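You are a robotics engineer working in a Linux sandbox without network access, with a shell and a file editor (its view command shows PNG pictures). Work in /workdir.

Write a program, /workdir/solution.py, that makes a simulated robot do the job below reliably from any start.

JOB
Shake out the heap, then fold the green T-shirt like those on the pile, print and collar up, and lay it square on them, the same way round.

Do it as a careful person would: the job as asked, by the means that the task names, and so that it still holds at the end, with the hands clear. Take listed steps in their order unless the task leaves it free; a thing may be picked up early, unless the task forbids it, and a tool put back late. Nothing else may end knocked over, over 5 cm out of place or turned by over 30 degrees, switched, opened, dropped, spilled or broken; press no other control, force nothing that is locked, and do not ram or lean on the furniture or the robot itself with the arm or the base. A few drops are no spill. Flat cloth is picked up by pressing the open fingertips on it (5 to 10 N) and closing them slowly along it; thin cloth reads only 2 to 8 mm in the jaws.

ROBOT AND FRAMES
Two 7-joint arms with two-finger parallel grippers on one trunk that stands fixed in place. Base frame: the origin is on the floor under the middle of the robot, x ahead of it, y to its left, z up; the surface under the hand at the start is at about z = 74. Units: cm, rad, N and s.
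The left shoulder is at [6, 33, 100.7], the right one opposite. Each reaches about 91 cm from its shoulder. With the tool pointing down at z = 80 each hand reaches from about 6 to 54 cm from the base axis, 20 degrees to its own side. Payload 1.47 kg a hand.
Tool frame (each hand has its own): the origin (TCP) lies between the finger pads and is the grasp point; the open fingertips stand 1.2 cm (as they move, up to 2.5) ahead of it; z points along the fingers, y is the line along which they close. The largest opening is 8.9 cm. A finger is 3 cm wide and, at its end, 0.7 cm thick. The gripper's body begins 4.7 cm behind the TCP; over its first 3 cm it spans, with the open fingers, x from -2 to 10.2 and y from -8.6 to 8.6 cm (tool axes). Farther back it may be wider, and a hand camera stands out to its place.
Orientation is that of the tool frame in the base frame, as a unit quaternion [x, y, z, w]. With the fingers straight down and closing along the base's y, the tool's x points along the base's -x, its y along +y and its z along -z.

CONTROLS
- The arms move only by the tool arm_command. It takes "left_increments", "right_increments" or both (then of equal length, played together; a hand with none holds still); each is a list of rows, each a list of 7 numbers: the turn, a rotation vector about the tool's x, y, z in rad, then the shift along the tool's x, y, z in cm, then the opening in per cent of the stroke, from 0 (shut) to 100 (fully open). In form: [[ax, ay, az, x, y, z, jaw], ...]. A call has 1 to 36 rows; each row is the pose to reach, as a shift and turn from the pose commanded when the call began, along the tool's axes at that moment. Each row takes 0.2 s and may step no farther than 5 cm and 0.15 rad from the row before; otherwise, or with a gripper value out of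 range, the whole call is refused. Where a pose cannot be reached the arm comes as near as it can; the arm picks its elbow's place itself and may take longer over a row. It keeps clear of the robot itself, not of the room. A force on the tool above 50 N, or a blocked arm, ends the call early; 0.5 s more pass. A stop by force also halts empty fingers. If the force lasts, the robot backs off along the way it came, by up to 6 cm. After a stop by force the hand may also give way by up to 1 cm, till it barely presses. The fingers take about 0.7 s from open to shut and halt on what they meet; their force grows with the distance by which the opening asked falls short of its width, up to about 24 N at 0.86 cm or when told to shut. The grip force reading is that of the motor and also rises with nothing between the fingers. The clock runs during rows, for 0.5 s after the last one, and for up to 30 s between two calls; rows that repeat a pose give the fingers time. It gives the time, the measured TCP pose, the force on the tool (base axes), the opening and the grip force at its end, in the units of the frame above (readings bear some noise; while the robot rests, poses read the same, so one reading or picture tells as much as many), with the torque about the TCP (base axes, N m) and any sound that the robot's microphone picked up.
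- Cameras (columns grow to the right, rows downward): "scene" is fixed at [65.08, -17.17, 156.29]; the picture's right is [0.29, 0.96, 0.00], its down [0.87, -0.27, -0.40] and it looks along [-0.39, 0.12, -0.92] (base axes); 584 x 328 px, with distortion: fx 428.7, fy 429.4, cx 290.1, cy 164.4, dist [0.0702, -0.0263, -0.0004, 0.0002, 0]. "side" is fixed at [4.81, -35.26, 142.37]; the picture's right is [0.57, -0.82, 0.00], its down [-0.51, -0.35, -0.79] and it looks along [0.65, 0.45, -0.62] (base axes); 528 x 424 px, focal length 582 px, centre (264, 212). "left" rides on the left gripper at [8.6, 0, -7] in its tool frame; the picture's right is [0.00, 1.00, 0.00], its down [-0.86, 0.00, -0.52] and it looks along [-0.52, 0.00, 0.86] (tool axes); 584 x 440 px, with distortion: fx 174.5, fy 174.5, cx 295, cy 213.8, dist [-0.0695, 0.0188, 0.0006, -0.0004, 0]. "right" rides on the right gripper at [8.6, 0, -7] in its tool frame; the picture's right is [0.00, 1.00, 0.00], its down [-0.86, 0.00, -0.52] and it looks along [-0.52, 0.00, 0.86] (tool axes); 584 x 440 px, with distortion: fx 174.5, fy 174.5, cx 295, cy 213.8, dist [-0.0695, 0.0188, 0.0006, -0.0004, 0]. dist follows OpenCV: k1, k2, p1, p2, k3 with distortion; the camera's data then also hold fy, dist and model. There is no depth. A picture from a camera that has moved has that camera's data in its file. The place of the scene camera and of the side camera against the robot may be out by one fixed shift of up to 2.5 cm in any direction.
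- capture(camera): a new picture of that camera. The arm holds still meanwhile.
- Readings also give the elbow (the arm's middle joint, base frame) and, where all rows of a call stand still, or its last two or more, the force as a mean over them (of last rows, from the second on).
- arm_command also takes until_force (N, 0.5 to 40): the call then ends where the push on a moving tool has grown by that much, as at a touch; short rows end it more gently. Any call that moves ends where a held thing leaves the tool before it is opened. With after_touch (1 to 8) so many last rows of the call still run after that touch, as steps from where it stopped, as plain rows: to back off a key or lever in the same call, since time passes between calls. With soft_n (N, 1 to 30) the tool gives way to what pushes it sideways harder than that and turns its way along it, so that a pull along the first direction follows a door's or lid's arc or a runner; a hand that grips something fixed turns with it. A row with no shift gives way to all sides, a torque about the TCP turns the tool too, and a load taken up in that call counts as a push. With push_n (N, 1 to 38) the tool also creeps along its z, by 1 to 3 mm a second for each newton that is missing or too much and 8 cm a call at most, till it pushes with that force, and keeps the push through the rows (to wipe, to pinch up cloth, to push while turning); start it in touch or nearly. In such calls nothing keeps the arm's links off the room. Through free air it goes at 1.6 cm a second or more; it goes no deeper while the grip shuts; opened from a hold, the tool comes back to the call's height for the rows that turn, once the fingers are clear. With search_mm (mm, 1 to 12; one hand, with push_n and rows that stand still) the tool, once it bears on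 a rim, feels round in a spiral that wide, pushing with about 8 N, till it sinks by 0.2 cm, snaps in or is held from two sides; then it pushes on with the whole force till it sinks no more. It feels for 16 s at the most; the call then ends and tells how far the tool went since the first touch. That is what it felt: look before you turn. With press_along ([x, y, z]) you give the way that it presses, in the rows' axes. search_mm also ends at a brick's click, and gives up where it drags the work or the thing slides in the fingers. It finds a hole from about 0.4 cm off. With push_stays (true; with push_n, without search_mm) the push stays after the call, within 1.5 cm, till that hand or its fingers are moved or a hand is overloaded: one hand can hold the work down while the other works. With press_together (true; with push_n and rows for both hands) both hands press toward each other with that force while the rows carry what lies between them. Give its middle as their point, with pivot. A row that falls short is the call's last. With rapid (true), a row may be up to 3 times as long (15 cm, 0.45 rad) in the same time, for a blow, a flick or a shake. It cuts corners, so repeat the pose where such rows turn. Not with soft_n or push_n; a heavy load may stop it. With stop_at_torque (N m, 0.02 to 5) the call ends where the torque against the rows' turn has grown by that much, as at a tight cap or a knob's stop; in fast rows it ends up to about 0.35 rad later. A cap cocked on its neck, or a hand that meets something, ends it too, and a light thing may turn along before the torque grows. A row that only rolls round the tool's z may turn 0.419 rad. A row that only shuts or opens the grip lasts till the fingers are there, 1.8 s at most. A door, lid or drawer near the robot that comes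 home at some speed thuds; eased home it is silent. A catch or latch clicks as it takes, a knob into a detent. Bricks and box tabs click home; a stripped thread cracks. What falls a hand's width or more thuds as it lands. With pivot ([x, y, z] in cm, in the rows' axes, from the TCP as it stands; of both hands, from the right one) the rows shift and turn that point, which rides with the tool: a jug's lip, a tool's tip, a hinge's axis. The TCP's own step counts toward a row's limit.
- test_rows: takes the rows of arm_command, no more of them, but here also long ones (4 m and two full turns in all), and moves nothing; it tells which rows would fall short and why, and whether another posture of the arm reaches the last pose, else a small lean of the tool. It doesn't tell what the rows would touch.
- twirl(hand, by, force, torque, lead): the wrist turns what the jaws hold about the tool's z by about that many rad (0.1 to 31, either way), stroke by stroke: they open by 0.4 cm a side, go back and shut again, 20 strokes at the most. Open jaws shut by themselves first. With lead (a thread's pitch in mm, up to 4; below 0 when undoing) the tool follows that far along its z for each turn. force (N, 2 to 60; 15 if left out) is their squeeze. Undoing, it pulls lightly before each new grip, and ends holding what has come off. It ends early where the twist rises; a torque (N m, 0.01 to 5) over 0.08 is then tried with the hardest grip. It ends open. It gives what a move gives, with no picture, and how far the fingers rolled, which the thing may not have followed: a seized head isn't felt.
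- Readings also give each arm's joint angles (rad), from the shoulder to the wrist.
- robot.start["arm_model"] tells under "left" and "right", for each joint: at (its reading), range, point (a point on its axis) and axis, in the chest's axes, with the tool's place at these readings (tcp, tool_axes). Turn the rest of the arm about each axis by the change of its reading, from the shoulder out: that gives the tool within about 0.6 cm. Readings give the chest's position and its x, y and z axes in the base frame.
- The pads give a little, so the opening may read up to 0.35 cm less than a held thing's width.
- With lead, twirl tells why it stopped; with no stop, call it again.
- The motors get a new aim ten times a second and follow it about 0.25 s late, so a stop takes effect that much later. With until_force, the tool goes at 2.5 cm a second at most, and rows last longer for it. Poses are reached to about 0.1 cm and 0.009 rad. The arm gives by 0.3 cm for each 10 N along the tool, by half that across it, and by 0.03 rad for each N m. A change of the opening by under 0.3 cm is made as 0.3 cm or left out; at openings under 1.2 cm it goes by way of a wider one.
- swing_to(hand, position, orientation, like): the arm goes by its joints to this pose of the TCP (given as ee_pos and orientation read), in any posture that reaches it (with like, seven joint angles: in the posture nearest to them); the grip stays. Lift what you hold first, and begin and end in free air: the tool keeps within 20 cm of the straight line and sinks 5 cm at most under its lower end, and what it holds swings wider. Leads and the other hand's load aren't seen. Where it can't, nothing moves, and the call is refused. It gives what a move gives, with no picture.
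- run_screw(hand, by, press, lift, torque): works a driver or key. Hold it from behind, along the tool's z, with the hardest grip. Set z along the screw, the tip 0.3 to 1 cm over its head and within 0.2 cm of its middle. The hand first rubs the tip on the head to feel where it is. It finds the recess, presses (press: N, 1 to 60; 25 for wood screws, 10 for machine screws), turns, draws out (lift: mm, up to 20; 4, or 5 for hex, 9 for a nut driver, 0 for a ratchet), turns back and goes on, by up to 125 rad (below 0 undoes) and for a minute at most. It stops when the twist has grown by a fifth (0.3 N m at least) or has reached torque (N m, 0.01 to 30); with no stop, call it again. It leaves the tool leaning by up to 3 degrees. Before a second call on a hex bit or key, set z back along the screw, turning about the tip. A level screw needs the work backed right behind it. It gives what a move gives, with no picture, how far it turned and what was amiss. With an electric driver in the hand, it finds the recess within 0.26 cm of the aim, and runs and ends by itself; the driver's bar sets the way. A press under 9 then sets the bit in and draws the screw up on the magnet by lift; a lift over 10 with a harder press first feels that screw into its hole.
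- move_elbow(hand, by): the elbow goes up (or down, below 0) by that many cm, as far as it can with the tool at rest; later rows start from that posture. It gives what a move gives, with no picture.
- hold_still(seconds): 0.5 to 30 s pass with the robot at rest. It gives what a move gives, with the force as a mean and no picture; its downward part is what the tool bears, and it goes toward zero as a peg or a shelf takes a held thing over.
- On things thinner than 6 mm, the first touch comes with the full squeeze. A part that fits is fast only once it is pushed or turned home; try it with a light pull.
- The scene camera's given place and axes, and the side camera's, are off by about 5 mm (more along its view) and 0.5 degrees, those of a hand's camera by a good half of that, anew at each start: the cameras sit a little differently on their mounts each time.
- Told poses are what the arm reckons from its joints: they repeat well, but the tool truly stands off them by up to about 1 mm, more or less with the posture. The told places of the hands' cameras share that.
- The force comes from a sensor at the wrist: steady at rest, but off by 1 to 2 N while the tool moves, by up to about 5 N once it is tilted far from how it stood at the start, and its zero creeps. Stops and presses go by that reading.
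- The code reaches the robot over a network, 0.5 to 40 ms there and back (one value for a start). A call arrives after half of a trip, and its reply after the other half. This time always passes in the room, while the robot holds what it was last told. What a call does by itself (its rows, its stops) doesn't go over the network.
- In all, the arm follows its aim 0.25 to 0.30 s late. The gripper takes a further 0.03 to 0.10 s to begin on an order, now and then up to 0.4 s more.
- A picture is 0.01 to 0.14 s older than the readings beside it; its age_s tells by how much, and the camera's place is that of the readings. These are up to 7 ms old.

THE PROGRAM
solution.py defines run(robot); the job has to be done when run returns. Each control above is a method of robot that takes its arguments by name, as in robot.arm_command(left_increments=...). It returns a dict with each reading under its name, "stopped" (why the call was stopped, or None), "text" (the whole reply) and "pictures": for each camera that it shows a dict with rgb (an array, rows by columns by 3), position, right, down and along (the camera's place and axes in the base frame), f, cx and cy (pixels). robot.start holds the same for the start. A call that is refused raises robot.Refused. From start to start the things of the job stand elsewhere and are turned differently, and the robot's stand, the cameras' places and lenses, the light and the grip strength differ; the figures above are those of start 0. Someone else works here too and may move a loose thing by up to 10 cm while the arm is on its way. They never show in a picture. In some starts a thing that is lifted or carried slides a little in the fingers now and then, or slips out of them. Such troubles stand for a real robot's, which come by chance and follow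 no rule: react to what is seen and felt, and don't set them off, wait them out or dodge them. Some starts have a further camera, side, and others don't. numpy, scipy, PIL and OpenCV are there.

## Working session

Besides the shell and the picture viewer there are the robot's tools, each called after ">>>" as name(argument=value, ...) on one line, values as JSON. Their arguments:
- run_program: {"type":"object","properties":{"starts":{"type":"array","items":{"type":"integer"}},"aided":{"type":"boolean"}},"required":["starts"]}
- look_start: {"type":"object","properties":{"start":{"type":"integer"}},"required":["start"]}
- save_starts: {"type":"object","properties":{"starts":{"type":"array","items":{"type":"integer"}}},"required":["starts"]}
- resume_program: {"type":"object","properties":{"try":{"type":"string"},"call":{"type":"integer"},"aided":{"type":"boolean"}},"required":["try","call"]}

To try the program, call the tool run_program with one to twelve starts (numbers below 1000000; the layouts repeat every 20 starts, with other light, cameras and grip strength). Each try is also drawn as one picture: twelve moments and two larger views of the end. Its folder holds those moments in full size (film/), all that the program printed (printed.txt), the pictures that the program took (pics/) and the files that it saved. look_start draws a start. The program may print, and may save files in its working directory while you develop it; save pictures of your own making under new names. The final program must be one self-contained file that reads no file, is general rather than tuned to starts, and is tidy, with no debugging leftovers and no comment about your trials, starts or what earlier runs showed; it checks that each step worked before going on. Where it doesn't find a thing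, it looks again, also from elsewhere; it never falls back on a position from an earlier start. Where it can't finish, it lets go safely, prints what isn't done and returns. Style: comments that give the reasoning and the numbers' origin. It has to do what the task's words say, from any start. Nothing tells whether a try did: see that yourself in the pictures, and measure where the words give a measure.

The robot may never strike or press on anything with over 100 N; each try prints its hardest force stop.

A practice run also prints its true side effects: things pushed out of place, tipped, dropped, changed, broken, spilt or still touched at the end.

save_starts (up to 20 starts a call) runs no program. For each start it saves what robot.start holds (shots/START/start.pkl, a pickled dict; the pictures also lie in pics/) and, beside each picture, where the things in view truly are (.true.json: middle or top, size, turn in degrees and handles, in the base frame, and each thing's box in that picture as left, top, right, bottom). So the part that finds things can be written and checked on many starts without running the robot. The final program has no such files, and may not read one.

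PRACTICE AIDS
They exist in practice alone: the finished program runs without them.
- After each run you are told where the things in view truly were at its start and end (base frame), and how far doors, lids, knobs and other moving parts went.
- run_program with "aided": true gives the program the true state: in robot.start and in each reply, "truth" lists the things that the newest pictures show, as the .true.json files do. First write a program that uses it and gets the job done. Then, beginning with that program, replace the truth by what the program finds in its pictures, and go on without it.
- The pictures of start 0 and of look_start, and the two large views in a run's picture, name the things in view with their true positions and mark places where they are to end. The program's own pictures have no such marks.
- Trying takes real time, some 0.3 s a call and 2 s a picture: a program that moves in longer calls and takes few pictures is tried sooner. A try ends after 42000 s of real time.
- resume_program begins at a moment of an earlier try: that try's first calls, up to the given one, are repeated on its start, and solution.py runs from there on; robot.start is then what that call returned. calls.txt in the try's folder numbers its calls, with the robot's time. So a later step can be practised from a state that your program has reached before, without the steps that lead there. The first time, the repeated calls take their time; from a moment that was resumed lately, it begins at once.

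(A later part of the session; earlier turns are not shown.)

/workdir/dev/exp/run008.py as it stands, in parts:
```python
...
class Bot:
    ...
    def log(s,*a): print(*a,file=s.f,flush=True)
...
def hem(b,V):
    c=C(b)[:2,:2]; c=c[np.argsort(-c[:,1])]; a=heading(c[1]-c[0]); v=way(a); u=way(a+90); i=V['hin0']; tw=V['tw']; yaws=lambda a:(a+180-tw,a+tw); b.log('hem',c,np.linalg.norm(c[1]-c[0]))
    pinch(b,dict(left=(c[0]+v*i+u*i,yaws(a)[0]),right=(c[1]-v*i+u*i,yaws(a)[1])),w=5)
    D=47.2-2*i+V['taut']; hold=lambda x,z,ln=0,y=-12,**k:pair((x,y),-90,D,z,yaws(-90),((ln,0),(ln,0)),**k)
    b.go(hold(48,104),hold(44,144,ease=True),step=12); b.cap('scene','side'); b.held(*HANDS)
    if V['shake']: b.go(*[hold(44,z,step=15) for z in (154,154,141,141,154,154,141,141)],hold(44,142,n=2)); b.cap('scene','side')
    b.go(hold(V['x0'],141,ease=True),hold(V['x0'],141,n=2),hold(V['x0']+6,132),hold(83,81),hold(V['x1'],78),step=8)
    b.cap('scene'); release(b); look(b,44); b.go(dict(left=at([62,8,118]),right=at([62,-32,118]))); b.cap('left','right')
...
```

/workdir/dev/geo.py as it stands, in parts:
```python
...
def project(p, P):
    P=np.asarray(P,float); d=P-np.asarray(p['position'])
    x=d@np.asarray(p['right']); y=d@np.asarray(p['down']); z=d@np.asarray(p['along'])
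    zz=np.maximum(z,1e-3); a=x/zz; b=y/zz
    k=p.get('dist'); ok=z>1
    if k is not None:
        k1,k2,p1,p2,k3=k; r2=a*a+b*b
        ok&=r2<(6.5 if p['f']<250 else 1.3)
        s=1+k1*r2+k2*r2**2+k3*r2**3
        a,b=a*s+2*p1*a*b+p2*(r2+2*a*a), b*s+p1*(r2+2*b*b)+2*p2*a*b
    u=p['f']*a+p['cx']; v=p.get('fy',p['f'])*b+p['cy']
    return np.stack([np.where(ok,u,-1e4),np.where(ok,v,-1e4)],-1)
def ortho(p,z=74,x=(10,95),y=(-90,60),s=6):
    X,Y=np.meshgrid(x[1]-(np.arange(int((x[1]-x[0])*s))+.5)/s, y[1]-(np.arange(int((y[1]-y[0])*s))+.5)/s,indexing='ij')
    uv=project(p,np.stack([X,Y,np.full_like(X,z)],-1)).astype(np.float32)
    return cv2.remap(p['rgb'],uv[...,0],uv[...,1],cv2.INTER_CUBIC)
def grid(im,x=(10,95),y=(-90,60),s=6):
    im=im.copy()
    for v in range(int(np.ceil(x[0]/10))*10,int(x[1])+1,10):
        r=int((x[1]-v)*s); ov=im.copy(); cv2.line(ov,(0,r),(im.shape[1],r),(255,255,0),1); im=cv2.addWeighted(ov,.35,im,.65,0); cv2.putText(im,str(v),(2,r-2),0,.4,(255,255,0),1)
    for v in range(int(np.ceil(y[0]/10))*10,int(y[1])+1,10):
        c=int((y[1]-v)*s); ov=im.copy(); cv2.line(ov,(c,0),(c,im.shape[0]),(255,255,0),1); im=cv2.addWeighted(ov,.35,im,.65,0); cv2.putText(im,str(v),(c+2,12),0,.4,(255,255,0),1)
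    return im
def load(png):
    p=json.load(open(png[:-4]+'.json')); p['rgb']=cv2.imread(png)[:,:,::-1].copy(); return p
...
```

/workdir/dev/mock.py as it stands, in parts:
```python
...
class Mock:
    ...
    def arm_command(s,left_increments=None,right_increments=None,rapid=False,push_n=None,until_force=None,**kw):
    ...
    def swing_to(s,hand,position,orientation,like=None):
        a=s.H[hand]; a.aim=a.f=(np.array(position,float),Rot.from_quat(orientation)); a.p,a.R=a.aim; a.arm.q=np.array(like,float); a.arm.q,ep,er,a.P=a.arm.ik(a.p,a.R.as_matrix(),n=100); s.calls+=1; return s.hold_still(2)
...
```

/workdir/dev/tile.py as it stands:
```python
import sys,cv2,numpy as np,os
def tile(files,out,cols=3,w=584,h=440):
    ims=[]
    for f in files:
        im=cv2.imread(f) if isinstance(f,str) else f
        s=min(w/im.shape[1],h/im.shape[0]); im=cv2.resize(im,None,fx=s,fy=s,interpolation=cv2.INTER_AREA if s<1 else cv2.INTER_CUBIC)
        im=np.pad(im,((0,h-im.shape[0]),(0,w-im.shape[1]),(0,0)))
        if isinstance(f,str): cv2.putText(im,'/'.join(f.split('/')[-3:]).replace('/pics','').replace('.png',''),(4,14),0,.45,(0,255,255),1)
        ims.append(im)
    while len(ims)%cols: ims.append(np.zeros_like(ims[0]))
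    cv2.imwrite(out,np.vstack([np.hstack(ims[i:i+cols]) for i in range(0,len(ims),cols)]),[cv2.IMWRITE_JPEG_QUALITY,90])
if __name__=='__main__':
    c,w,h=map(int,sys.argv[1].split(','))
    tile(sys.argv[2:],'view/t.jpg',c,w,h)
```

View /workdir/view/t.jpg

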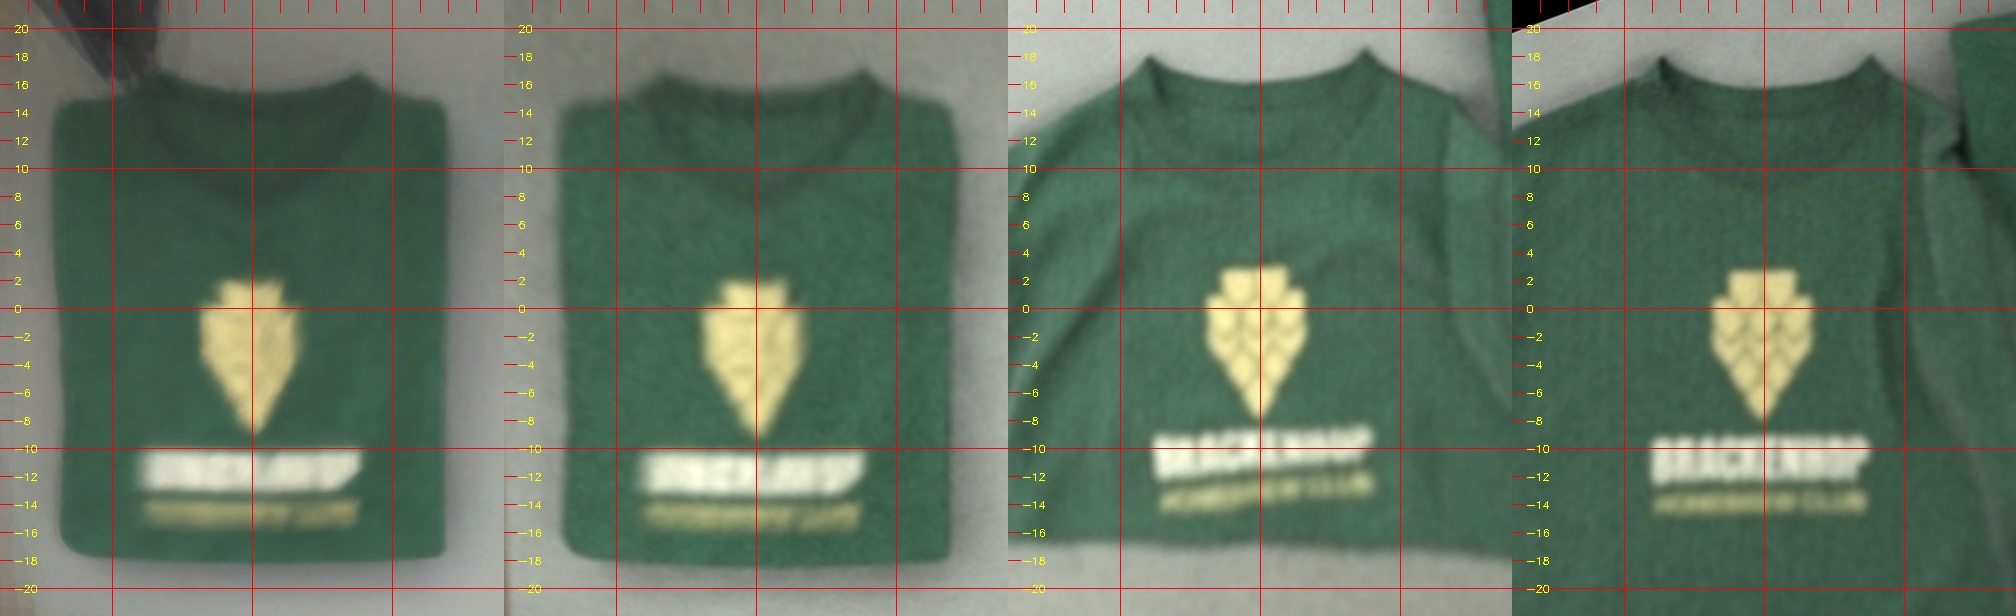

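```bash
mkdir -p /workdir/dev/src; cd /workdir/dev/src; cat > a_head.py <<'EOF'
"""Shake out a crumpled T-shirt, fold it like those on the pile and lay it on them.

Gravity does most of the work:
 1. One hand lifts the heap by a lobe that sticks out (a sleeve); the other takes the
    lowest tip, which is then the opposite corner of the hem.
 2. Laid down by this diagonal, the shirt shows its other sleeve. Laid down by both
    sleeves, it shows both corners of the hem.
 3. Held by these it is shaken out and drawn flat on the table, print up.
 4. Pinched across its middle and lifted, it hangs double; drawn down again, the hem
    half goes under.
 5. Pinched along one side fold and lifted, it is laid on the pile in a zigzag, so
    that both sides and their sleeves go under as well.
Everything is found with the two hand cameras. Lengths are in cm, angles in degrees.
"""
import re

import cv2
import numpy as np
from scipy import ndimage
from scipy.optimize import minimize
from scipy.spatial.transform import Rotation

HANDS = ('left', 'right')
SIDE = {'left': 1, 'right': -1}
OTHER = {'left': 'right', 'right': 'left'}

TABLE = 74.0          # height of the top, from the task
PILE_TOP = 77.1       # two folded shirts
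RIGHT_LIMIT = -46.5   # the tray of bottles stands beyond y = -51; a hand needs 4.5 beside it

# Measures of the shirt, from pictures of it lying flat and of those on the pile.
LENGTH = 64.0         # collar tips to hem
HALF_BODY = 23.5      # middle line to side seam
DIAGONAL = 73.6       # sleeve tip to the opposite corner of the hem
PACK_LENGTH = 36.0    # a folded shirt, collar tips to fold
PACK_WIDTH = 27.8
PILE_MIDDLE = 17.3    # collar tips to the middle of a shirt on the pile


class Trouble(Exception):
    """A step did not have the result that the next one needs."""


def way(angle):
    """Level unit vector at this angle from the base's x."""
    return np.array([np.cos(np.radians(angle)), np.sin(np.radians(angle))])


def heading(vector):
    return float(np.degrees(np.arctan2(vector[1], vector[0])))


def unit(vector):
    return np.asarray(vector, float) / np.linalg.norm(vector)


def nearest(angle, reference, period=360):
    """The equivalent of angle that lies closest to reference."""
    return (angle - reference + period / 2) % period - period / 2 + reference


EOF
cat > b_arms.py <<'EOF'
# ---------------------------------------------------------------- arms

FINGERS_DOWN = Rotation.from_quat([0, 1, 0, 0])


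def at(place=(), z=None, yaw=None, lean=None, jaw=None):
    """A hand's aim: x, y, z, yaw, lean toward x and y, opening. What is left out stays.

    At yaw 0 the fingers close along y and the camera is on the robot's side.
    """
    aim = np.full(7, np.nan)
    aim[:len(place)] = place
    for index, value in ((2, z), (3, yaw), (slice(4, 6), lean), (6, jaw)):
        if value is not None:
            aim[index] = value
    return aim


def both(**aim):
    return {hand: at(**aim) for hand in HANDS}


def abreast(middle, facing, span, z, yaws=(90, -90), **leg):
    """Both hands side by side, span apart, across the direction facing."""
    return dict({hand: at(np.add(middle, way(facing + 90) * SIDE[hand] * span / 2), z,
                          facing + yaw, (0, 0)) for hand, yaw in zip(HANDS, yaws)}, **leg)


def shoulder(hand):
    return np.array([6, 33 * SIDE[hand], 100.7])


def stretch(hand, place, fingers):
    """Distance from the shoulder to the wrist joint; the arm is straight at about 63.

    From the arm model: the joint lies 24.7 behind the TCP and 7.6 off the tool's axis.
    """
    wrist = place - shoulder(hand) - 24.7 * fingers
    along = np.sum(wrist * fingers, axis=-1)
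    return np.hypot(along, np.linalg.norm(wrist - along[..., None] * fingers, axis=-1) - 7.6)


def tilt(lean):
    """The rotation that swings hanging fingers toward lean."""
    lean = np.radians(lean)
    return Rotation.from_rotvec(np.stack([lean[..., 1], -lean[..., 0], 0 * lean[..., 0]], -1))


def orientation(hand, aim):
    """The tool's rotation; it leans further from the shoulder where the reach needs that."""
    outward = unit((aim[:3] - shoulder(hand))[:2])
    tilts = tilt(aim[4:6] + np.arange(0, 125, 0.5)[:, None] * outward)
    need = stretch(hand, aim[:3], tilts.apply([0, 0, -1]))
    least = int(np.argmax(need <= max(62.5, need.min() + 0.7)))
    return tilts[least] * Rotation.from_euler('z', aim[3], degrees=True) * FINGERS_DOWN


def pinch_aim(hand, place, yaw, level, opening):
    """The aim that sets both open fingertips on a surface of this level around place.

    For reach the hand leans only about the closing line, which keeps both tips level.
    """
    outward = way(yaw) * np.sign(way(yaw) @ (place - shoulder(hand)[:2]))
    leans = np.arange(46)[:, None] * outward
    need = stretch(hand, np.r_[place, level + 2.5], tilt(leans).apply([0, 0, -1]))
    lean = leans[int(np.argmax(need <= max(62, need.min())))]
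    aim = at(place, level + 2.5, yaw, lean, opening)
    across, _, fingers = orientation(hand, aim).as_matrix().T
    # The tips swing on an arc: their distance from the TCP was felt on the table.
    tips = fingers * np.interp(opening, [0, 3, 5, 7, 8.9], [2.47, 2.54, 2.35, 1.9, 1.24])
    # A leaning finger, 3 wide, touches with its lower corner.
    corner = -across * np.clip(6 * across[2], -1, 1) * 1.5
    aim[:2] -= (tips + corner / 2)[:2]
    aim[2] = level - tips[2] + 1.5 * abs(across[2])
    return aim


class Arms:
    """Moves the hands to absolute aims, by way of the robot's relative rows."""

    def __init__(self, robot):
        self.robot = robot
        self.last = robot.start
        self.aim = {hand: np.zeros(7) for hand in HANDS}
        for hand in HANDS:
            shut = self.last[hand + '_grip_force'] > 8
            self.aim[hand][6] = 0 if shut else self.width(hand)
            self.settle(hand)

    def pose(self, hand):
        return (np.array(self.last[hand + '_ee_pos'], float),
                Rotation.from_quat(self.last[hand + '_orientation']))

    def place(self, hand):
        return self.aim[hand][:3].copy()

    def width(self, hand):
        return self.last[hand + '_grip_width']

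    def holds(self, hand):
        """A layer of cloth reads 0.12 in the shut jaws, empty jaws read 0."""
        return self.aim[hand][6] == 0 and self.width(hand) > 0.08

    def check_hold(self, *hands):
        for hand in hands:
            if not self.holds(hand):
                raise Trouble(f'the {hand} hand has lost the shirt')

    def settle(self, hand):
        """Take the measured pose as the aim."""
        place, rotation = self.pose(hand)
        fingers = rotation.apply([0, 0, 1])
        lean = way(heading(fingers)) * np.degrees(np.arccos(min(1, -fingers[2])))
        yaw = (tilt(lean).inv() * rotation * FINGERS_DOWN.inv()).as_rotvec(degrees=True)[2]
        self.aim[hand][:6] = [*place, nearest(yaw, self.aim[hand][3]), *lean]

    def track(self, legs, step, turn):
        """Cut the legs into rows of {hand: (aim, rotation)}, at most step and turn (rad) apart."""
        hands = [hand for hand in HANDS if any(hand in leg for leg in legs)]
        now, rows = {hand: self.aim[hand] for hand in hands}, []
        for leg in legs:
            goal = {hand: leg.get(hand, at()) for hand in hands}
            goal = {hand: np.where(np.isnan(aim), now[hand], aim) for hand, aim in goal.items()}
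            for count in range(leg.get('rows', 1), 200):
                part = np.arange(count + 1)[:, None] / count
                if leg.get('ease'):
                    part = 0.3 * part + 0.7 * part ** 2 * (3 - 2 * part)
                aims = {hand: now[hand] + part * (goal[hand] - now[hand]) for hand in hands}
                steps = np.vstack([np.diff(each, axis=0) for each in aims.values()])
                if (np.linalg.norm(steps[:, :3], axis=1).max() > leg.get('step', step) + 1e-6
                        or np.abs(steps[:, 3]).max() > np.degrees(turn)):
                    continue
                turns = {hand: [orientation(hand, aim) for aim in aims[hand]] for hand in hands}
                if all((a.inv() * b).magnitude() <= turn
                       for each in turns.values() for a, b in zip(each, each[1:])):
                    break
            rows += [{hand: (aims[hand][i], turns[hand][i]) for hand in hands}
                     for i in range(1, count + 1)]
            now = goal
        return rows

    def move(self, *legs, step=10, push=None):
        """Go through the legs: dicts of an aim for each hand, and rows, step or ease."""
        options = {'push_n': push} if push else {'rapid': True}
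        track = self.track(legs, step, 0.14 if push else 0.37)
        while track:
            # Calls stay short, so that a slip is noticed before the shirt is carried far.
            part = track[:int(np.ceil(len(track) / np.ceil(len(track) / 16)))]
            rows = {}
            for hand in part[0]:
                place, rotation = self.pose(hand)
                rows[hand + '_increments'] = [
                    [*(rotation.inv() * turn).as_rotvec().tolist(),
                     *rotation.inv().apply(aim[:3] - place).tolist(),
                     float(np.clip(aim[6] / 8.9 * 100, 0, 100))]
                    for aim, turn in (row[hand] for row in part)]
            self.last = self.robot.arm_command(**rows, **options)
            short = re.search(r'out of reach.*?row (\d+)', self.last['text'])
            done = min(int(short.group(1)), len(part)) if short else len(part)
            miss = 0
            for hand, (aim, _) in part[done - 1].items():
                self.aim[hand] = aim.copy()
                miss = max(miss, np.linalg.norm(self.pose(hand)[0] - aim[:3]))
                if push:
                    self.aim[hand][:3] = self.pose(hand)[0]
            if self.last['stopped'] or (short and miss > 2.5):
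                for hand, (aim, _) in part[0].items():
                    self.aim[hand][3] = (self.aim[hand][3] + aim[3]) / 2
                    self.settle(hand)
                raise Trouble(self.last['stopped'] or 'a hand fell short of its aim')
            track = track[done:]

    def jaws(self, hands, opening, rows, wait=0, push=None):
        """Open or shut at an even pace, after wait rows at rest.

        Rows that change only the opening each wait for the fingers; a wiggle of
        0.7 degrees makes them plain rows of 0.2 s.
        """
        legs = [{hand: at() for hand in hands}] * wait
        for i in range(1, rows + 1):
            legs.append({hand: at(yaw=self.aim[hand][3] + 0.7 * (i % 2),
                                  jaw=np.interp(i, [0, rows], [self.aim[hand][6], opening]))
                         for hand in hands})
        if opening > 0:
            self.move(*legs)
            return
        self.move(*legs, push=push)
        if any(self.width(hand) > 1.5 for hand in hands):     # the gripper was slow to begin
            self.move(dict({hand: at() for hand in hands}, rows=2))

    def release(self, hands, away=(0, 0), opening=3.5):
        """Open a little, so that the fingers do not spread the cloth, and draw them out."""
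        def leg(shift, up, **more):
            return dict({hand: at(self.place(hand) + [*shift, up], jaw=opening)
                         for hand in hands}, **more)
        self.move(leg((0, 0), 0.3, rows=2), leg(away, 3, rows=2), leg(away, 12))

    def untwist(self, hand):
        """Bring a twisted arm back to elbow up and wrist straight, which has most range."""
        joints = self.last[hand + '_joint angles']
        if abs(joints[2]) < 0.6 and abs(joints[4]) < 1.2:
            return
        aim = self.aim[hand]
        bearing = heading(aim[:2] - shoulder(hand)[:2])
        like = [np.radians(-SIDE[hand] * bearing), -0.2, 0, 1.7, 0, 1.6,
                np.radians(SIDE[hand] * (aim[3] - bearing) - 180)]
        try:
            self.last = self.robot.swing_to(
                hand=hand, position=aim[:3].tolist(), like=[float(q) for q in like],
                orientation=orientation(hand, aim).as_quat().tolist())
        except self.robot.Refused:
            pass    # the arm still works as it is, with less range


EOF
cat > c_sight.py <<'EOF'
# ---------------------------------------------------------------- sight

CELLS = 4                             # per cm, in a plan of the table
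CORNER = np.array([20.0, -56.0])      # a plan covers the top from here to (96, 50)
GRID = np.stack(np.meshgrid(np.arange(76 * CELLS), np.arange(106 * CELLS), indexing='ij'),
                -1) / CELLS + CORNER


def sample(layer, places):
    """Values of a plan's layer at these places on the table."""
    cells = np.moveaxis((np.asarray(places) - CORNER) * CELLS, -1, 0)
    return ndimage.map_coordinates(layer, cells, output=float, order=1)


def largest(mask):
    labels, count = ndimage.label(mask)
    return labels == 1 + np.argmax(np.bincount(labels.ravel())[1:]) if count else mask


def shrink(mask, by):
    return ndimage.distance_transform_edt(mask) > by * CELLS


class Frame:
    """Where a shirt lies: the point between its collar tips, and the way its collar faces."""

    def __init__(self, x, y, facing):
        self.origin, self.facing = np.array([x, y]), facing

    def point(self, down, left):
        """The place so far toward the hem, and so far to the left when facing like the collar."""
        return (self.origin - np.multiply.outer(down, way(self.facing))
                + np.multiply.outer(left, way(self.facing + 90)))

    def measure(self, places):
        """The inverse of point."""
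        offset = np.asarray(places) - self.origin
        return -offset @ way(self.facing), offset @ way(self.facing + 90)


class Picture:
    """A hand camera's picture, its geometry, and which of its pixels are green cloth."""

    def __init__(self, data, cast=None):
        self.eye = np.array(data['position'], float)
        self.axes = np.array([data['right'], data['down'], data['along']], float)
        self.focal = np.array([data['f'], data.get('fy', data['f'])])
        self.centre = np.array([data['cx'], data['cy']])
        self.dist = np.array(data.get('dist', [0] * 5), float)
        # The offset of 4 keeps the grain of dark pixels out of the colour ratios.
        rgb = cv2.GaussianBlur(data['rgb'].astype(np.float32), (0, 0), 0.7) + 4
        self.red = rgb[..., 0]
        ratios = np.log(rgb[..., 1:2] / rgb[..., ::2])
        # The hand's own fingers and body fill a wedge at the picture's foot.
        rows, columns = np.indices(self.red.shape)
        self.clear = rows < 226 + 0.75 * np.maximum(np.abs(columns - self.centre[0]) - 115, 0)
        if cast is None:      # the grey table shows this camera's colour cast
            table = self.flatten(np.dstack([ratios, self.clear]), TABLE)[20:280, 40:380]
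            table = table[table[..., 2] > 0.99, :2]
            cast = np.median(table[table[:, 0] < np.percentile(table[:, 0], 10) + 0.15], axis=0)
        self.cast = cast
        # Against the table, the cloth's log(green/red) is up by 0.3 to 0.4 and its
        # log(green/blue) by 0.15; half of the first is the edge.
        over_red, over_blue = np.moveaxis(ratios - cast, -1, 0)
        self.green = (over_red > 0.16) & (over_blue > 0.03)

    def pixels(self, points):
        """Where these points show; those far outside the lens's field go off the picture."""
        x, y, depth = np.moveaxis((points - self.eye) @ self.axes.T, -1, 0)
        x, y = x / np.maximum(depth, 0.1), y / np.maximum(depth, 0.1)
        k1, k2, p1, p2, k3 = self.dist
        r2 = np.minimum(x * x + y * y, 1e3)
        gain = 1 + r2 * (k1 + r2 * (k2 + r2 * k3))
        seen = np.stack([x * gain + 2 * p1 * x * y + p2 * (r2 + 2 * x * x),
                         y * gain + 2 * p2 * x * y + p1 * (r2 + 2 * y * y)], -1)
        return np.where(r2[..., None] < 6.5, seen * self.focal + self.centre, -1e3)

    def rays(self, pixels):
        level = ((pixels - self.centre) / self.focal).reshape(-1, 1, 2)
        level = cv2.undistortPoints(level, np.eye(3), self.dist).reshape(-1, 2)
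        rays = np.c_[level, np.ones(len(level))] @ self.axes
        return rays / np.linalg.norm(rays, axis=1, keepdims=True)

    def flatten(self, image, level):
        """The image laid onto the plane at this level, as a plan."""
        pixels = self.pixels(np.dstack([GRID, np.full(GRID.shape[:2], level)]))
        return cv2.remap(image.astype(np.float32), pixels.astype(np.float32), None,
                         cv2.INTER_LINEAR)

    def shows_pile(self, pile, places):
        """Whether the lines of sight to these points pass through the pile.

        The box is 1.5 wider than a folded shirt all round and 2 more at the collar,
        as the lower shirt lies a little off.
        """
        hit = np.zeros(places.shape[:-1], bool)
        drop = np.minimum(places[..., 2:] - self.eye[2], -1e-6)
        for level in np.linspace(TABLE, PILE_TOP + 0.4, 5):
            down, left = pile.measure(
                self.eye[:2] + (places[..., :2] - self.eye[:2]) * (level - self.eye[2]) / drop)
            hit |= (down > -3.5) & (down < PACK_LENGTH + 1) & (np.abs(left) < PACK_WIDTH / 2 + 1.5)
        return hit

    def lowest_ray(self, pile):
        """The line of sight to the lowest tip of the hanging shirt, seen from its side."""
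        rows, columns = np.nonzero(ndimage.binary_opening(self.green))
        if len(rows) < 300:
            raise Trouble('the hanging shirt is not in view')
        rays = self.rays(np.c_[columns, rows])
        free = ~self.shows_pile(pile, self.eye + rays)
        mask = np.zeros_like(self.green)
        mask[rows[free], columns[free]] = True
        rays = rays[largest(mask)[rows, columns]]
        if len(rays) < 300:
            raise Trouble('the hanging shirt is not in view')
        return unit(rays[rays[:, 2] < rays[:, 2].min() + 0.012].mean(axis=0))


def print_pattern():
    """Points (down, left) around the print, and how much ink they carry, less the mean.

    Measured on the pile: a hop cone above one bold and one faint line of text.
    """
    down, left = np.meshgrid(np.arange(12.5, 33.5, 0.25), np.arange(-10, 10.1, 0.25), indexing='ij')
    cone = np.interp(down, [15.2, 16.7, 16.9, 20, 23, 26.1], [2.2, 2.3, 3.5, 3.6, 2, 0.3], -1, -1)
    ink = (np.abs(left) < cone) + (np.abs(left) < 7.8) * (
        1.0 * (np.abs(down - 28.7) < 1.5) + 0.5 * (np.abs(down - 31.75) < 0.95))
    ink = ndimage.gaussian_filter(ink, 1.6)[::2, ::2].ravel()
    return down[::2, ::2].ravel(), left[::2, ::2].ravel(), unit(ink - ink.mean())


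PRINT = print_pattern()
PRINT_MIDDLE = 24.5       # collar tips to the centre of the ink


class Plan:
    """The table from above, put together from pictures: where cloth lies, and ink.

    With pile, what the pile hides counts as unseen. A tall heap looks larger than it
    is from any one side, so with tall only what all pictures show as cloth counts.
    """

    def __init__(self, pictures, level, pile=None, tall=False):
        points = np.dstack([GRID, np.full(GRID.shape[:2], level)])
        greens, inks, weights = [], [], []
        for picture in pictures:
            green, red, clear = np.moveaxis(picture.flatten(
                np.dstack([picture.green, picture.red, picture.clear]), level), -1, 0)
            seen = clear > 0.99
            if pile is not None:
                seen &= ~picture.shows_pile(pile, points)
            cloth = seen & (green > 0.5)
            # Ink is three to four times as red as the cloth; lit creases reach 1.6.
            shade = np.median(red[cloth]) if cloth.any() else 255
            greens.append(green)
            inks.append(np.clip((red / shade - 1.5) / 1.7, 0, 1))
            weights.append(seen / np.sum((points - picture.eye) ** 2, axis=-1) ** 2)
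        greens, weights = np.array(greens), np.array(weights)
        self.seen = weights.sum(axis=0) > 0
        share = weights / (weights.sum(axis=0) + 1e-30)
        green = np.where(share > 0, greens, 1).min(axis=0) if tall else (share * greens).sum(axis=0)
        self.cloth = ndimage.binary_fill_holes(ndimage.binary_opening(self.seen & (green > 0.5)))
        self.ink = (share * inks).sum(axis=0) * shrink(self.cloth, 0.6)
        self.shirt = largest(self.cloth)

    def find_print(self, near=None):
        """The frame of the shirt whose print shows best, or None; near limits the search."""
        density = ndimage.gaussian_filter(self.ink, 5 * CELLS)
        if near is not None:
            density *= np.linalg.norm(GRID - near.point(PRINT_MIDDLE, 0), axis=-1) < 13
        middle = GRID.reshape(-1, 2)[np.argmax(density)]

        def frame(fit):
            return Frame(*(fit[:2] + way(fit[2]) * PRINT_MIDDLE), fit[2])

        def misfit(fit):
            ink = sample(self.ink, frame(fit).point(*PRINT[:2]))
            return -(ink @ PRINT[2]) / (np.linalg.norm(ink - ink.mean()) + 1e-6)

        turns = np.arange(-180, 180, 8) if near is None else near.facing + np.arange(-32, 33, 8)
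        guess = min((np.r_[middle + way(turn) * shift, turn] for turn in turns
                     for shift in (-1.5, 0, 1.5)), key=misfit)
        best = minimize(misfit, guess, method='Nelder-Mead', options={
            'initial_simplex': guess + np.vstack([np.zeros(3), np.diag([1, 1, 5])]), 'xatol': 0.02})
        self.match = -best.fun
        return frame(best.x) if self.match > 0.75 else None    # a flat print gives over 0.9

    def farthest(self, direction, among=True):
        """The shirt's outermost point in this direction."""
        places = GRID[self.shirt & among]
        if len(places) == 0:
            raise Trouble('the shirt is not where it was laid')
        reach = places @ unit(direction)
        return places[reach > reach.max() - 0.4].mean(axis=0)

    def edge(self, start, direction, limit):
        """How far the shirt goes on from start, or None where its end is not seen."""
        steps = np.arange(0, limit, 0.1)
        places = start + steps[:, None] * direction
        end = int(np.argmax(sample(self.shirt, places) < 0.5))
        beyond = places[end] + 0.5 * direction
        return steps[end] if end and sample(self.seen, [beyond])[0] > 0.99 else None

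    def lobes(self):
        """Tips that stick out of the shirt's bulk, with their inward direction, best first."""
        depth = ndimage.distance_transform_edt(self.shirt) / CELLS
        radius = min(5.0, 0.7 * depth.max())
        out = ndimage.distance_transform_edt(depth <= radius) / CELLS * self.shirt
        out *= shrink(self.seen, 1)
        found = []
        while len(found) < 6 and out.max() > 0:
            tip = GRID.reshape(-1, 2)[np.argmax(out)]
            distance = np.linalg.norm(GRID - tip, axis=-1)
            found.append((tip, unit(GRID[self.shirt & (distance < 7)].mean(axis=0) - tip + 1e-6)))
            out[distance < 8] = 0
        return found

    def shift_in(self, closer, place, radius):
        """How far the outline around place lies off in a closer plan; None if it has changed."""
        near = closer.seen & self.seen & (np.linalg.norm(GRID - place, axis=-1) < radius)
        places, now = GRID[near][::3], closer.cloth[near][::3]
        if len(places) < 100:
            return np.zeros(2)
        shifts = np.mgrid[-2.5:2.6:0.25, -2.5:2.6:0.25].reshape(2, -1).T
        known = sample(self.seen, places - shifts[:, None])
        wrong = np.abs(sample(self.cloth, places - shifts[:, None]) - now) * known
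        wrong = wrong.sum(axis=1) / known.sum(axis=1)
        # Along a straight edge any shift fits, so the smaller one is preferred.
        best = np.argmin(wrong + 0.004 * np.sum(shifts ** 2, axis=1))
        return shifts[best] if wrong[best] < 0.12 else None


EOF
cat > /tmp/t1.py <<'EOF'
import sys,time,glob; sys.path.insert(0,'/workdir/dev')
import geo,json,pickle
from tile import tile
for f in ('a_head','b_arms','c_sight'): exec(open('/workdir/dev/src/%s.py'%f).read())
LAY=json.load(open('dev/layouts.json'))
def show(pl,pts=(),win=((25,85),(-35,25))):
    im=np.dstack([pl.ink*255,pl.shirt*120+pl.cloth*60,pl.seen*80]).astype(np.uint8)
    for p,c in pts: cv2.circle(im,tuple(int(round(v)) for v in ((np.array(p[:2])-CORNER)*CELLS)[::-1]),3,c,1)
    (a,b),(c,d)=win; return im[int((a-20)*4):int((b-20)*4),int((c+56)*4):int((d+56)*4)][::-1,::-1,::-1].copy()
ims=[]
sets=[(n,pickle.load(open('shots/%d/start.pkl'%n,'rb'))['pictures']) for n in range(0,20,2)]
for n in (13,14,15,17,18,19):
    d='runs/008_start%d/pics/'%n; sets.append((n,{h:geo.load(sorted(glob.glob(d+'*_%s.png'%h))[1]) for h in HANDS}))
for n,P in sets:
    t0=time.time(); pics=[Picture(P[h]) for h in HANDS]; pl=Plan(pics,PILE_TOP); f=pl.find_print(); x,y,yaw=LAY[str(n)]
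    tr=[t for t in json.load(open(glob.glob('shots/%d/**/*left.true.json'%n,recursive=True)[0])) if t['name']=='green t-shirt'][0]
    hp=Plan(pics,TABLE+1,f,tall=True); L=hp.lobes(); c=np.array(tr['own_corners'])
    print(n,'match %.2f'%pl.match,f and (f.point(17.1,0)-[x,y]).round(1),f and round(f.facing-yaw-90,1),'cast',pics[0].cast.round(2),pics[1].cast.round(2),'lobe',(L[0][0]-c[2,:2]).round(1),L[0][1].round(1),'%.1fs'%(time.time()-t0))
    ims.append(show(hp,[(L[0][0],(255,0,0)),(L[1][0],(255,255,0)),(c[2],(255,255,255))]))
tile(ims,'view/t.jpg',6,300,300)
EOF
cd /workdir; python3 /tmp/t1.py
```

```text
Traceback (most recent call last):
  File "/tmp/t1.py", line 16, in <module>
    tr=[t for t in json.load(open(glob.glob('shots/%d/**/*left.true.json'%n,recursive=True)[0])) if t['name']=='green t-shirt'][0]
                                                                                                    ~^^^^^^^^
TypeError: string indices must be integers, not 'str'
```

```bash
cd /workdir; f=$(ls shots/0/pics/*left.true.json); head -c 600 $f; sed -i "s/tr=\[t for t in json.load(open(glob.glob('shots\/%d\/\*\*\/\*left.true.json'%n,recursive=True)\[0\])) if/tr=[t for t in next(v for v in json.load(open(glob.glob('shots\/%d\/**\/*scene.true.json'%n,recursive=True)[0])).values() if isinstance(v,list)) if/" /tmp/t1.py; python3 /tmp/t1.py
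```

```text
{"time_s": 0.0, "things": [{"name": "green t-shirt", "centre": [54.6, -7.7, 78.4], "corners": [[43.7, -0.6, 75.0], [48.3, -15.3, 80.1], [63.7, -14.8, 74.3], [61.2, 6.8, 74.7]], "top_z": 88.4, "own_corners": [[64.0, -6.9, 74.4], [53.6, -9.6, 74.2], [62.7, 4.8, 75.2], [61.5, -13.7, 74.1]], "lies_open": 0.12, "neck": [43.7, -4.6, 74.5], "box": [174, 179, 282, 262]}, {"name": "folded green t-shirt", "centre": [51.6, 26.1, 76.9], "size": [28.6, 37.2, 2.0], "yaw": -82.0, "tilt": 0, "foot_top_z": [76.0, 77.9], "box": [292, 130, 423, 262]}, {"name": "folded green t-shirt", "centre": [53.0, 27.5, 74.9]0 match 0.95 [-0.2 -0.1] 1.0 cast [-0.04  0.1 ] [-0.02  0.09] lobe [ -3.2 -21.3] [-0.9  0.4] 0.3s
2 match 0.96 [-0.1  0.4] 0.6 cast [-0.    0.05] [0.03 0.04] lobe [ 1.  -1.4] [0.5 0.8] 0.3s
4 match 0.96 [-0.4  0.1] 0.7 cast [-0.02  0.07] [-0.04  0.12] lobe [ -6.  -21.6] [-0.8  0.5] 0.3s
6 match 0.95 [-0.1 -0.3] 0.1 cast [-0.01  0.06] [0.01 0.05] lobe [-18.5  -6. ] [ 0.8 -0.6] 0.3s
8 match 0.97 [-0.3  0.3] 0.5 cast [0.01 0.03] [0.01 0.05] lobe [17.  -2.7] [-0.6  0.8] 0.3s
10 match 0.96 [0.  0.1] 0.1 cast [ 0.05 -0.01] [ 0.04 -0.  ] lobe [-10.7 -22.3] [0.4 0.9] 0.3s
12 match 0.97 [0.1 0.2] 0.6 cast [-0.    0.01] [ 0.06 -0.05] lobe [  4.8 -32.3] [-0.8  0.6] 0.3s
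14 match 0.96 [0.1 0.5] 0.8 cast [0.01 0.05] [0.02 0.04] lobe [  0.  -28.8] [-0.4  0.9] 0.3s
16 match 0.95 [-0.1 -0.1] -0.2 cast [0.03 0.02] [0.03 0.02] lobe [ -9.5 -22.6] [0.3 1. ] 0.3s
18 match 0.97 [-0.2  0.2] 0.0 cast [0.03 0.05] [0.01 0.05] lobe [ -3.2 -22. ] [-0.6  0.8] 0.3s
13 match 0.98 [0.1 0.6] 0.6 cast [0.05 0.  ] [0.04 0.02] lobe [-18.7  -6.3] [ 0.8 -0.6] 0.3s
14 match 0.96 [-0.1  0.3] 0.3 cast [0.01 0.05] [0.02 0.05] lobe [ -8.5 -22. ] [-0.1  1. ] 0.3s
15 match 0.96 [-0.1  0.1] 0.3 cast [ 0.06 -0.  ] [0.05 0.02] lobe [-11.  -22.8] [0.4 0.9] 0.3s
17 match 0.96 [0.6 0.4] 0.1 cast [0.01 0.06] [0.04 0.04] lobe [ 2.  -1.4] [0.5 0.9] 0.3s
18 match 0.97 [-0.2  0.2] -0.0 cast [0.03 0.05] [0.   0.06] lobe [-19.  -6.] [ 0.8 -0.6] 0.3s
19 match 0.96 [-0.  -0.1] 0.0 cast [-0.    0.03] [-0.01  0.05] lobe [ 1.  -1.4] [0.5 0.8] 0.3s
```

View /workdir/view/t.jpg

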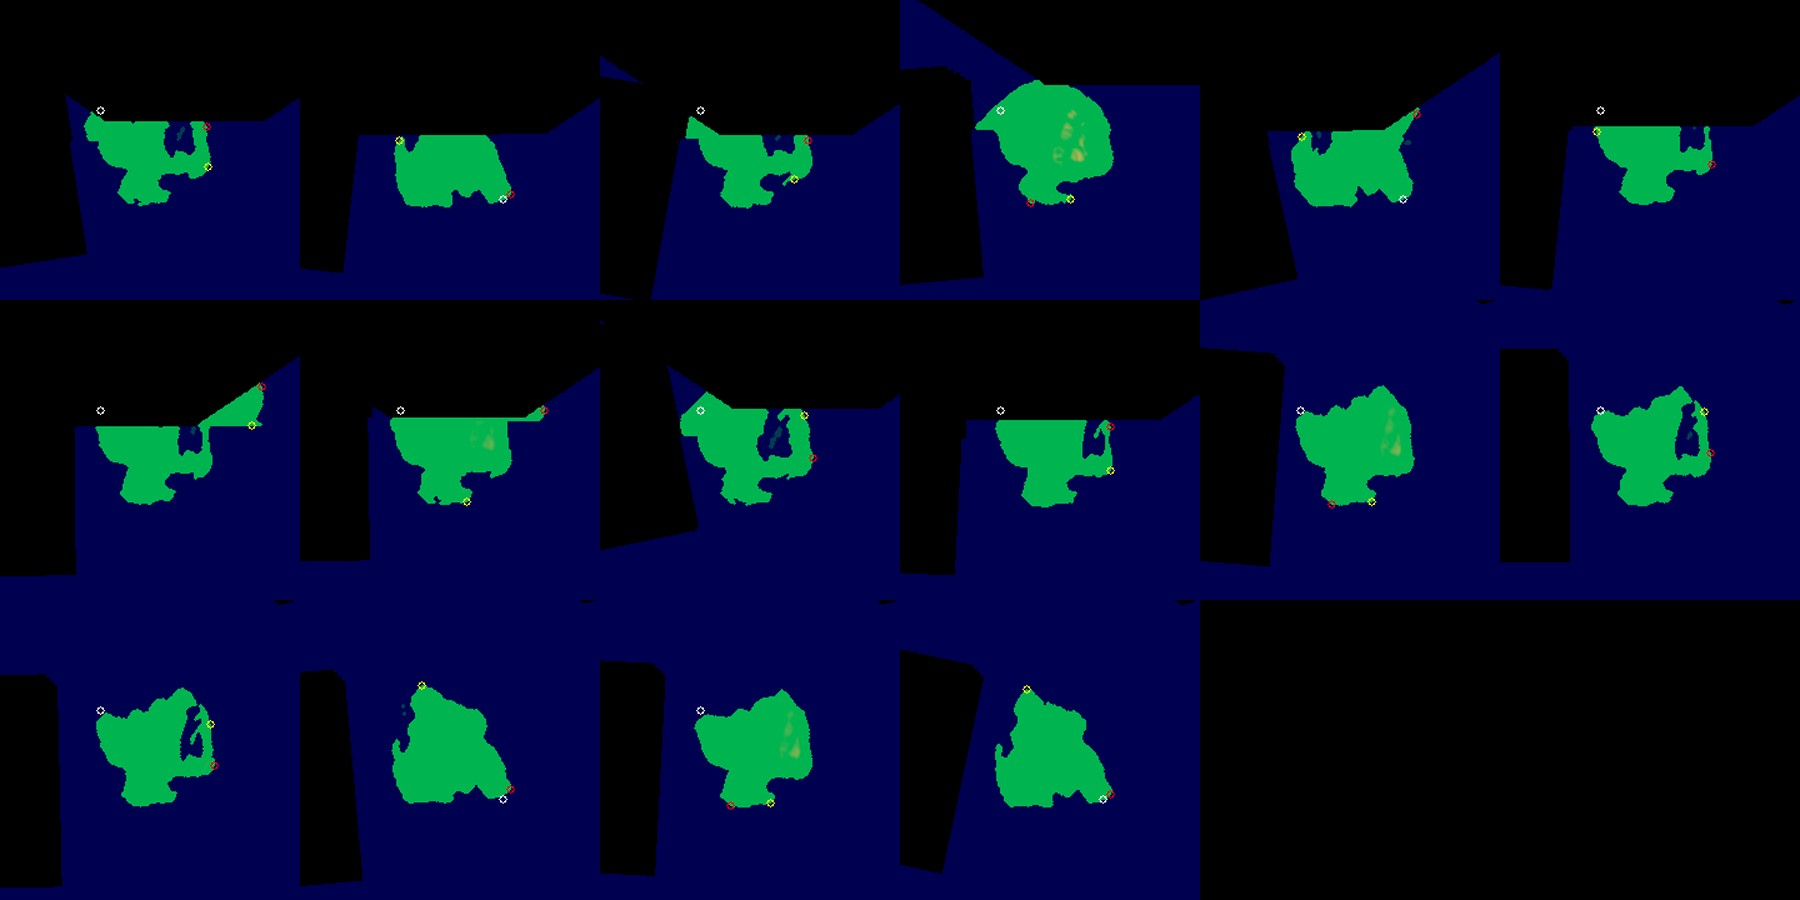

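```bash
cd /workdir; cat > /tmp/h.py <<'EOF'
import sys,glob; sys.path.insert(0,'/workdir/dev')
from geo import *; from tile import tile
ims=[]; k=dict(x=(35,75),y=(-24,16),s=12)
for n in (18,17):
    d='runs/008_start%d/pics/'%n; tr=[t for t in json.load(open('shots/%d/pics/000_scene.true.json'%n))['things'] if t['name']=='green t-shirt'][0]; print(tr)
    for c in ('left','right','scene','side'):
        im=ortho(load(sorted(glob.glob(d+'*_%s.png'%c))[1]),75,**k); im=(255*(im/255.)**.6).astype(np.uint8); im=grid(im,**k)
        for i,p in enumerate(tr['own_corners']+[tr['neck']]): cv2.putText(im,['hR','hL','sL','sR','n'][i],(int((16-p[1])*12),int((75-p[0])*12)),0,.5,(255,0,0),1)
        ims.append(im[:,:,::-1])
tile(ims,'view/t.jpg',4,480,480)
import collections
print(collections.Counter(str([t for t in json.load(open('shots/%d/pics/000_scene.true.json'%n))['things'] if t['name']=='green t-shirt'][0]['own_corners']) for n in range(20)))
EOF
python3 /tmp/h.py
```

```text
{'name': 'green t-shirt', 'centre': [54.6, -7.7, 78.4], 'corners': [[43.7, -0.6, 75.0], [48.3, -15.3, 80.1], [63.7, -14.8, 74.3], [61.2, 6.8, 74.7]], 'top_z': 88.4, 'own_corners': [[64.0, -6.9, 74.4], [53.6, -9.6, 74.2], [62.7, 4.8, 75.2], [61.5, -13.7, 74.1]], 'lies_open': 0.12, 'neck': [43.7, -4.6, 74.5], 'box': [197, 199, 329, 329]}
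{'name': 'green t-shirt', 'centre': [53.0, -3.2, 78.4], 'corners': [[43.9, 3.9, 74.3], [46.4, -17.8, 74.7], [63.9, -10.4, 75.0], [59.3, 4.3, 80.1]], 'top_z': 88.4, 'own_corners': [[43.6, -4.0, 74.4], [54.0, -1.4, 74.2], [45.0, -15.8, 75.2], [46.1, 2.7, 74.1]], 'lies_open': 0.12, 'neck': [63.9, -6.4, 74.5], 'box': [193, 218, 317, 329]}
Counter({'[[64.0, -6.9, 74.4], [53.6, -9.6, 74.2], [62.7, 4.8, 75.2], [61.5, -13.7, 74.1]]': 13, '[[43.6, -4.0, 74.4], [54.0, -1.4, 74.2], [45.0, -15.8, 75.2], [46.1, 2.7, 74.1]]': 7})
```

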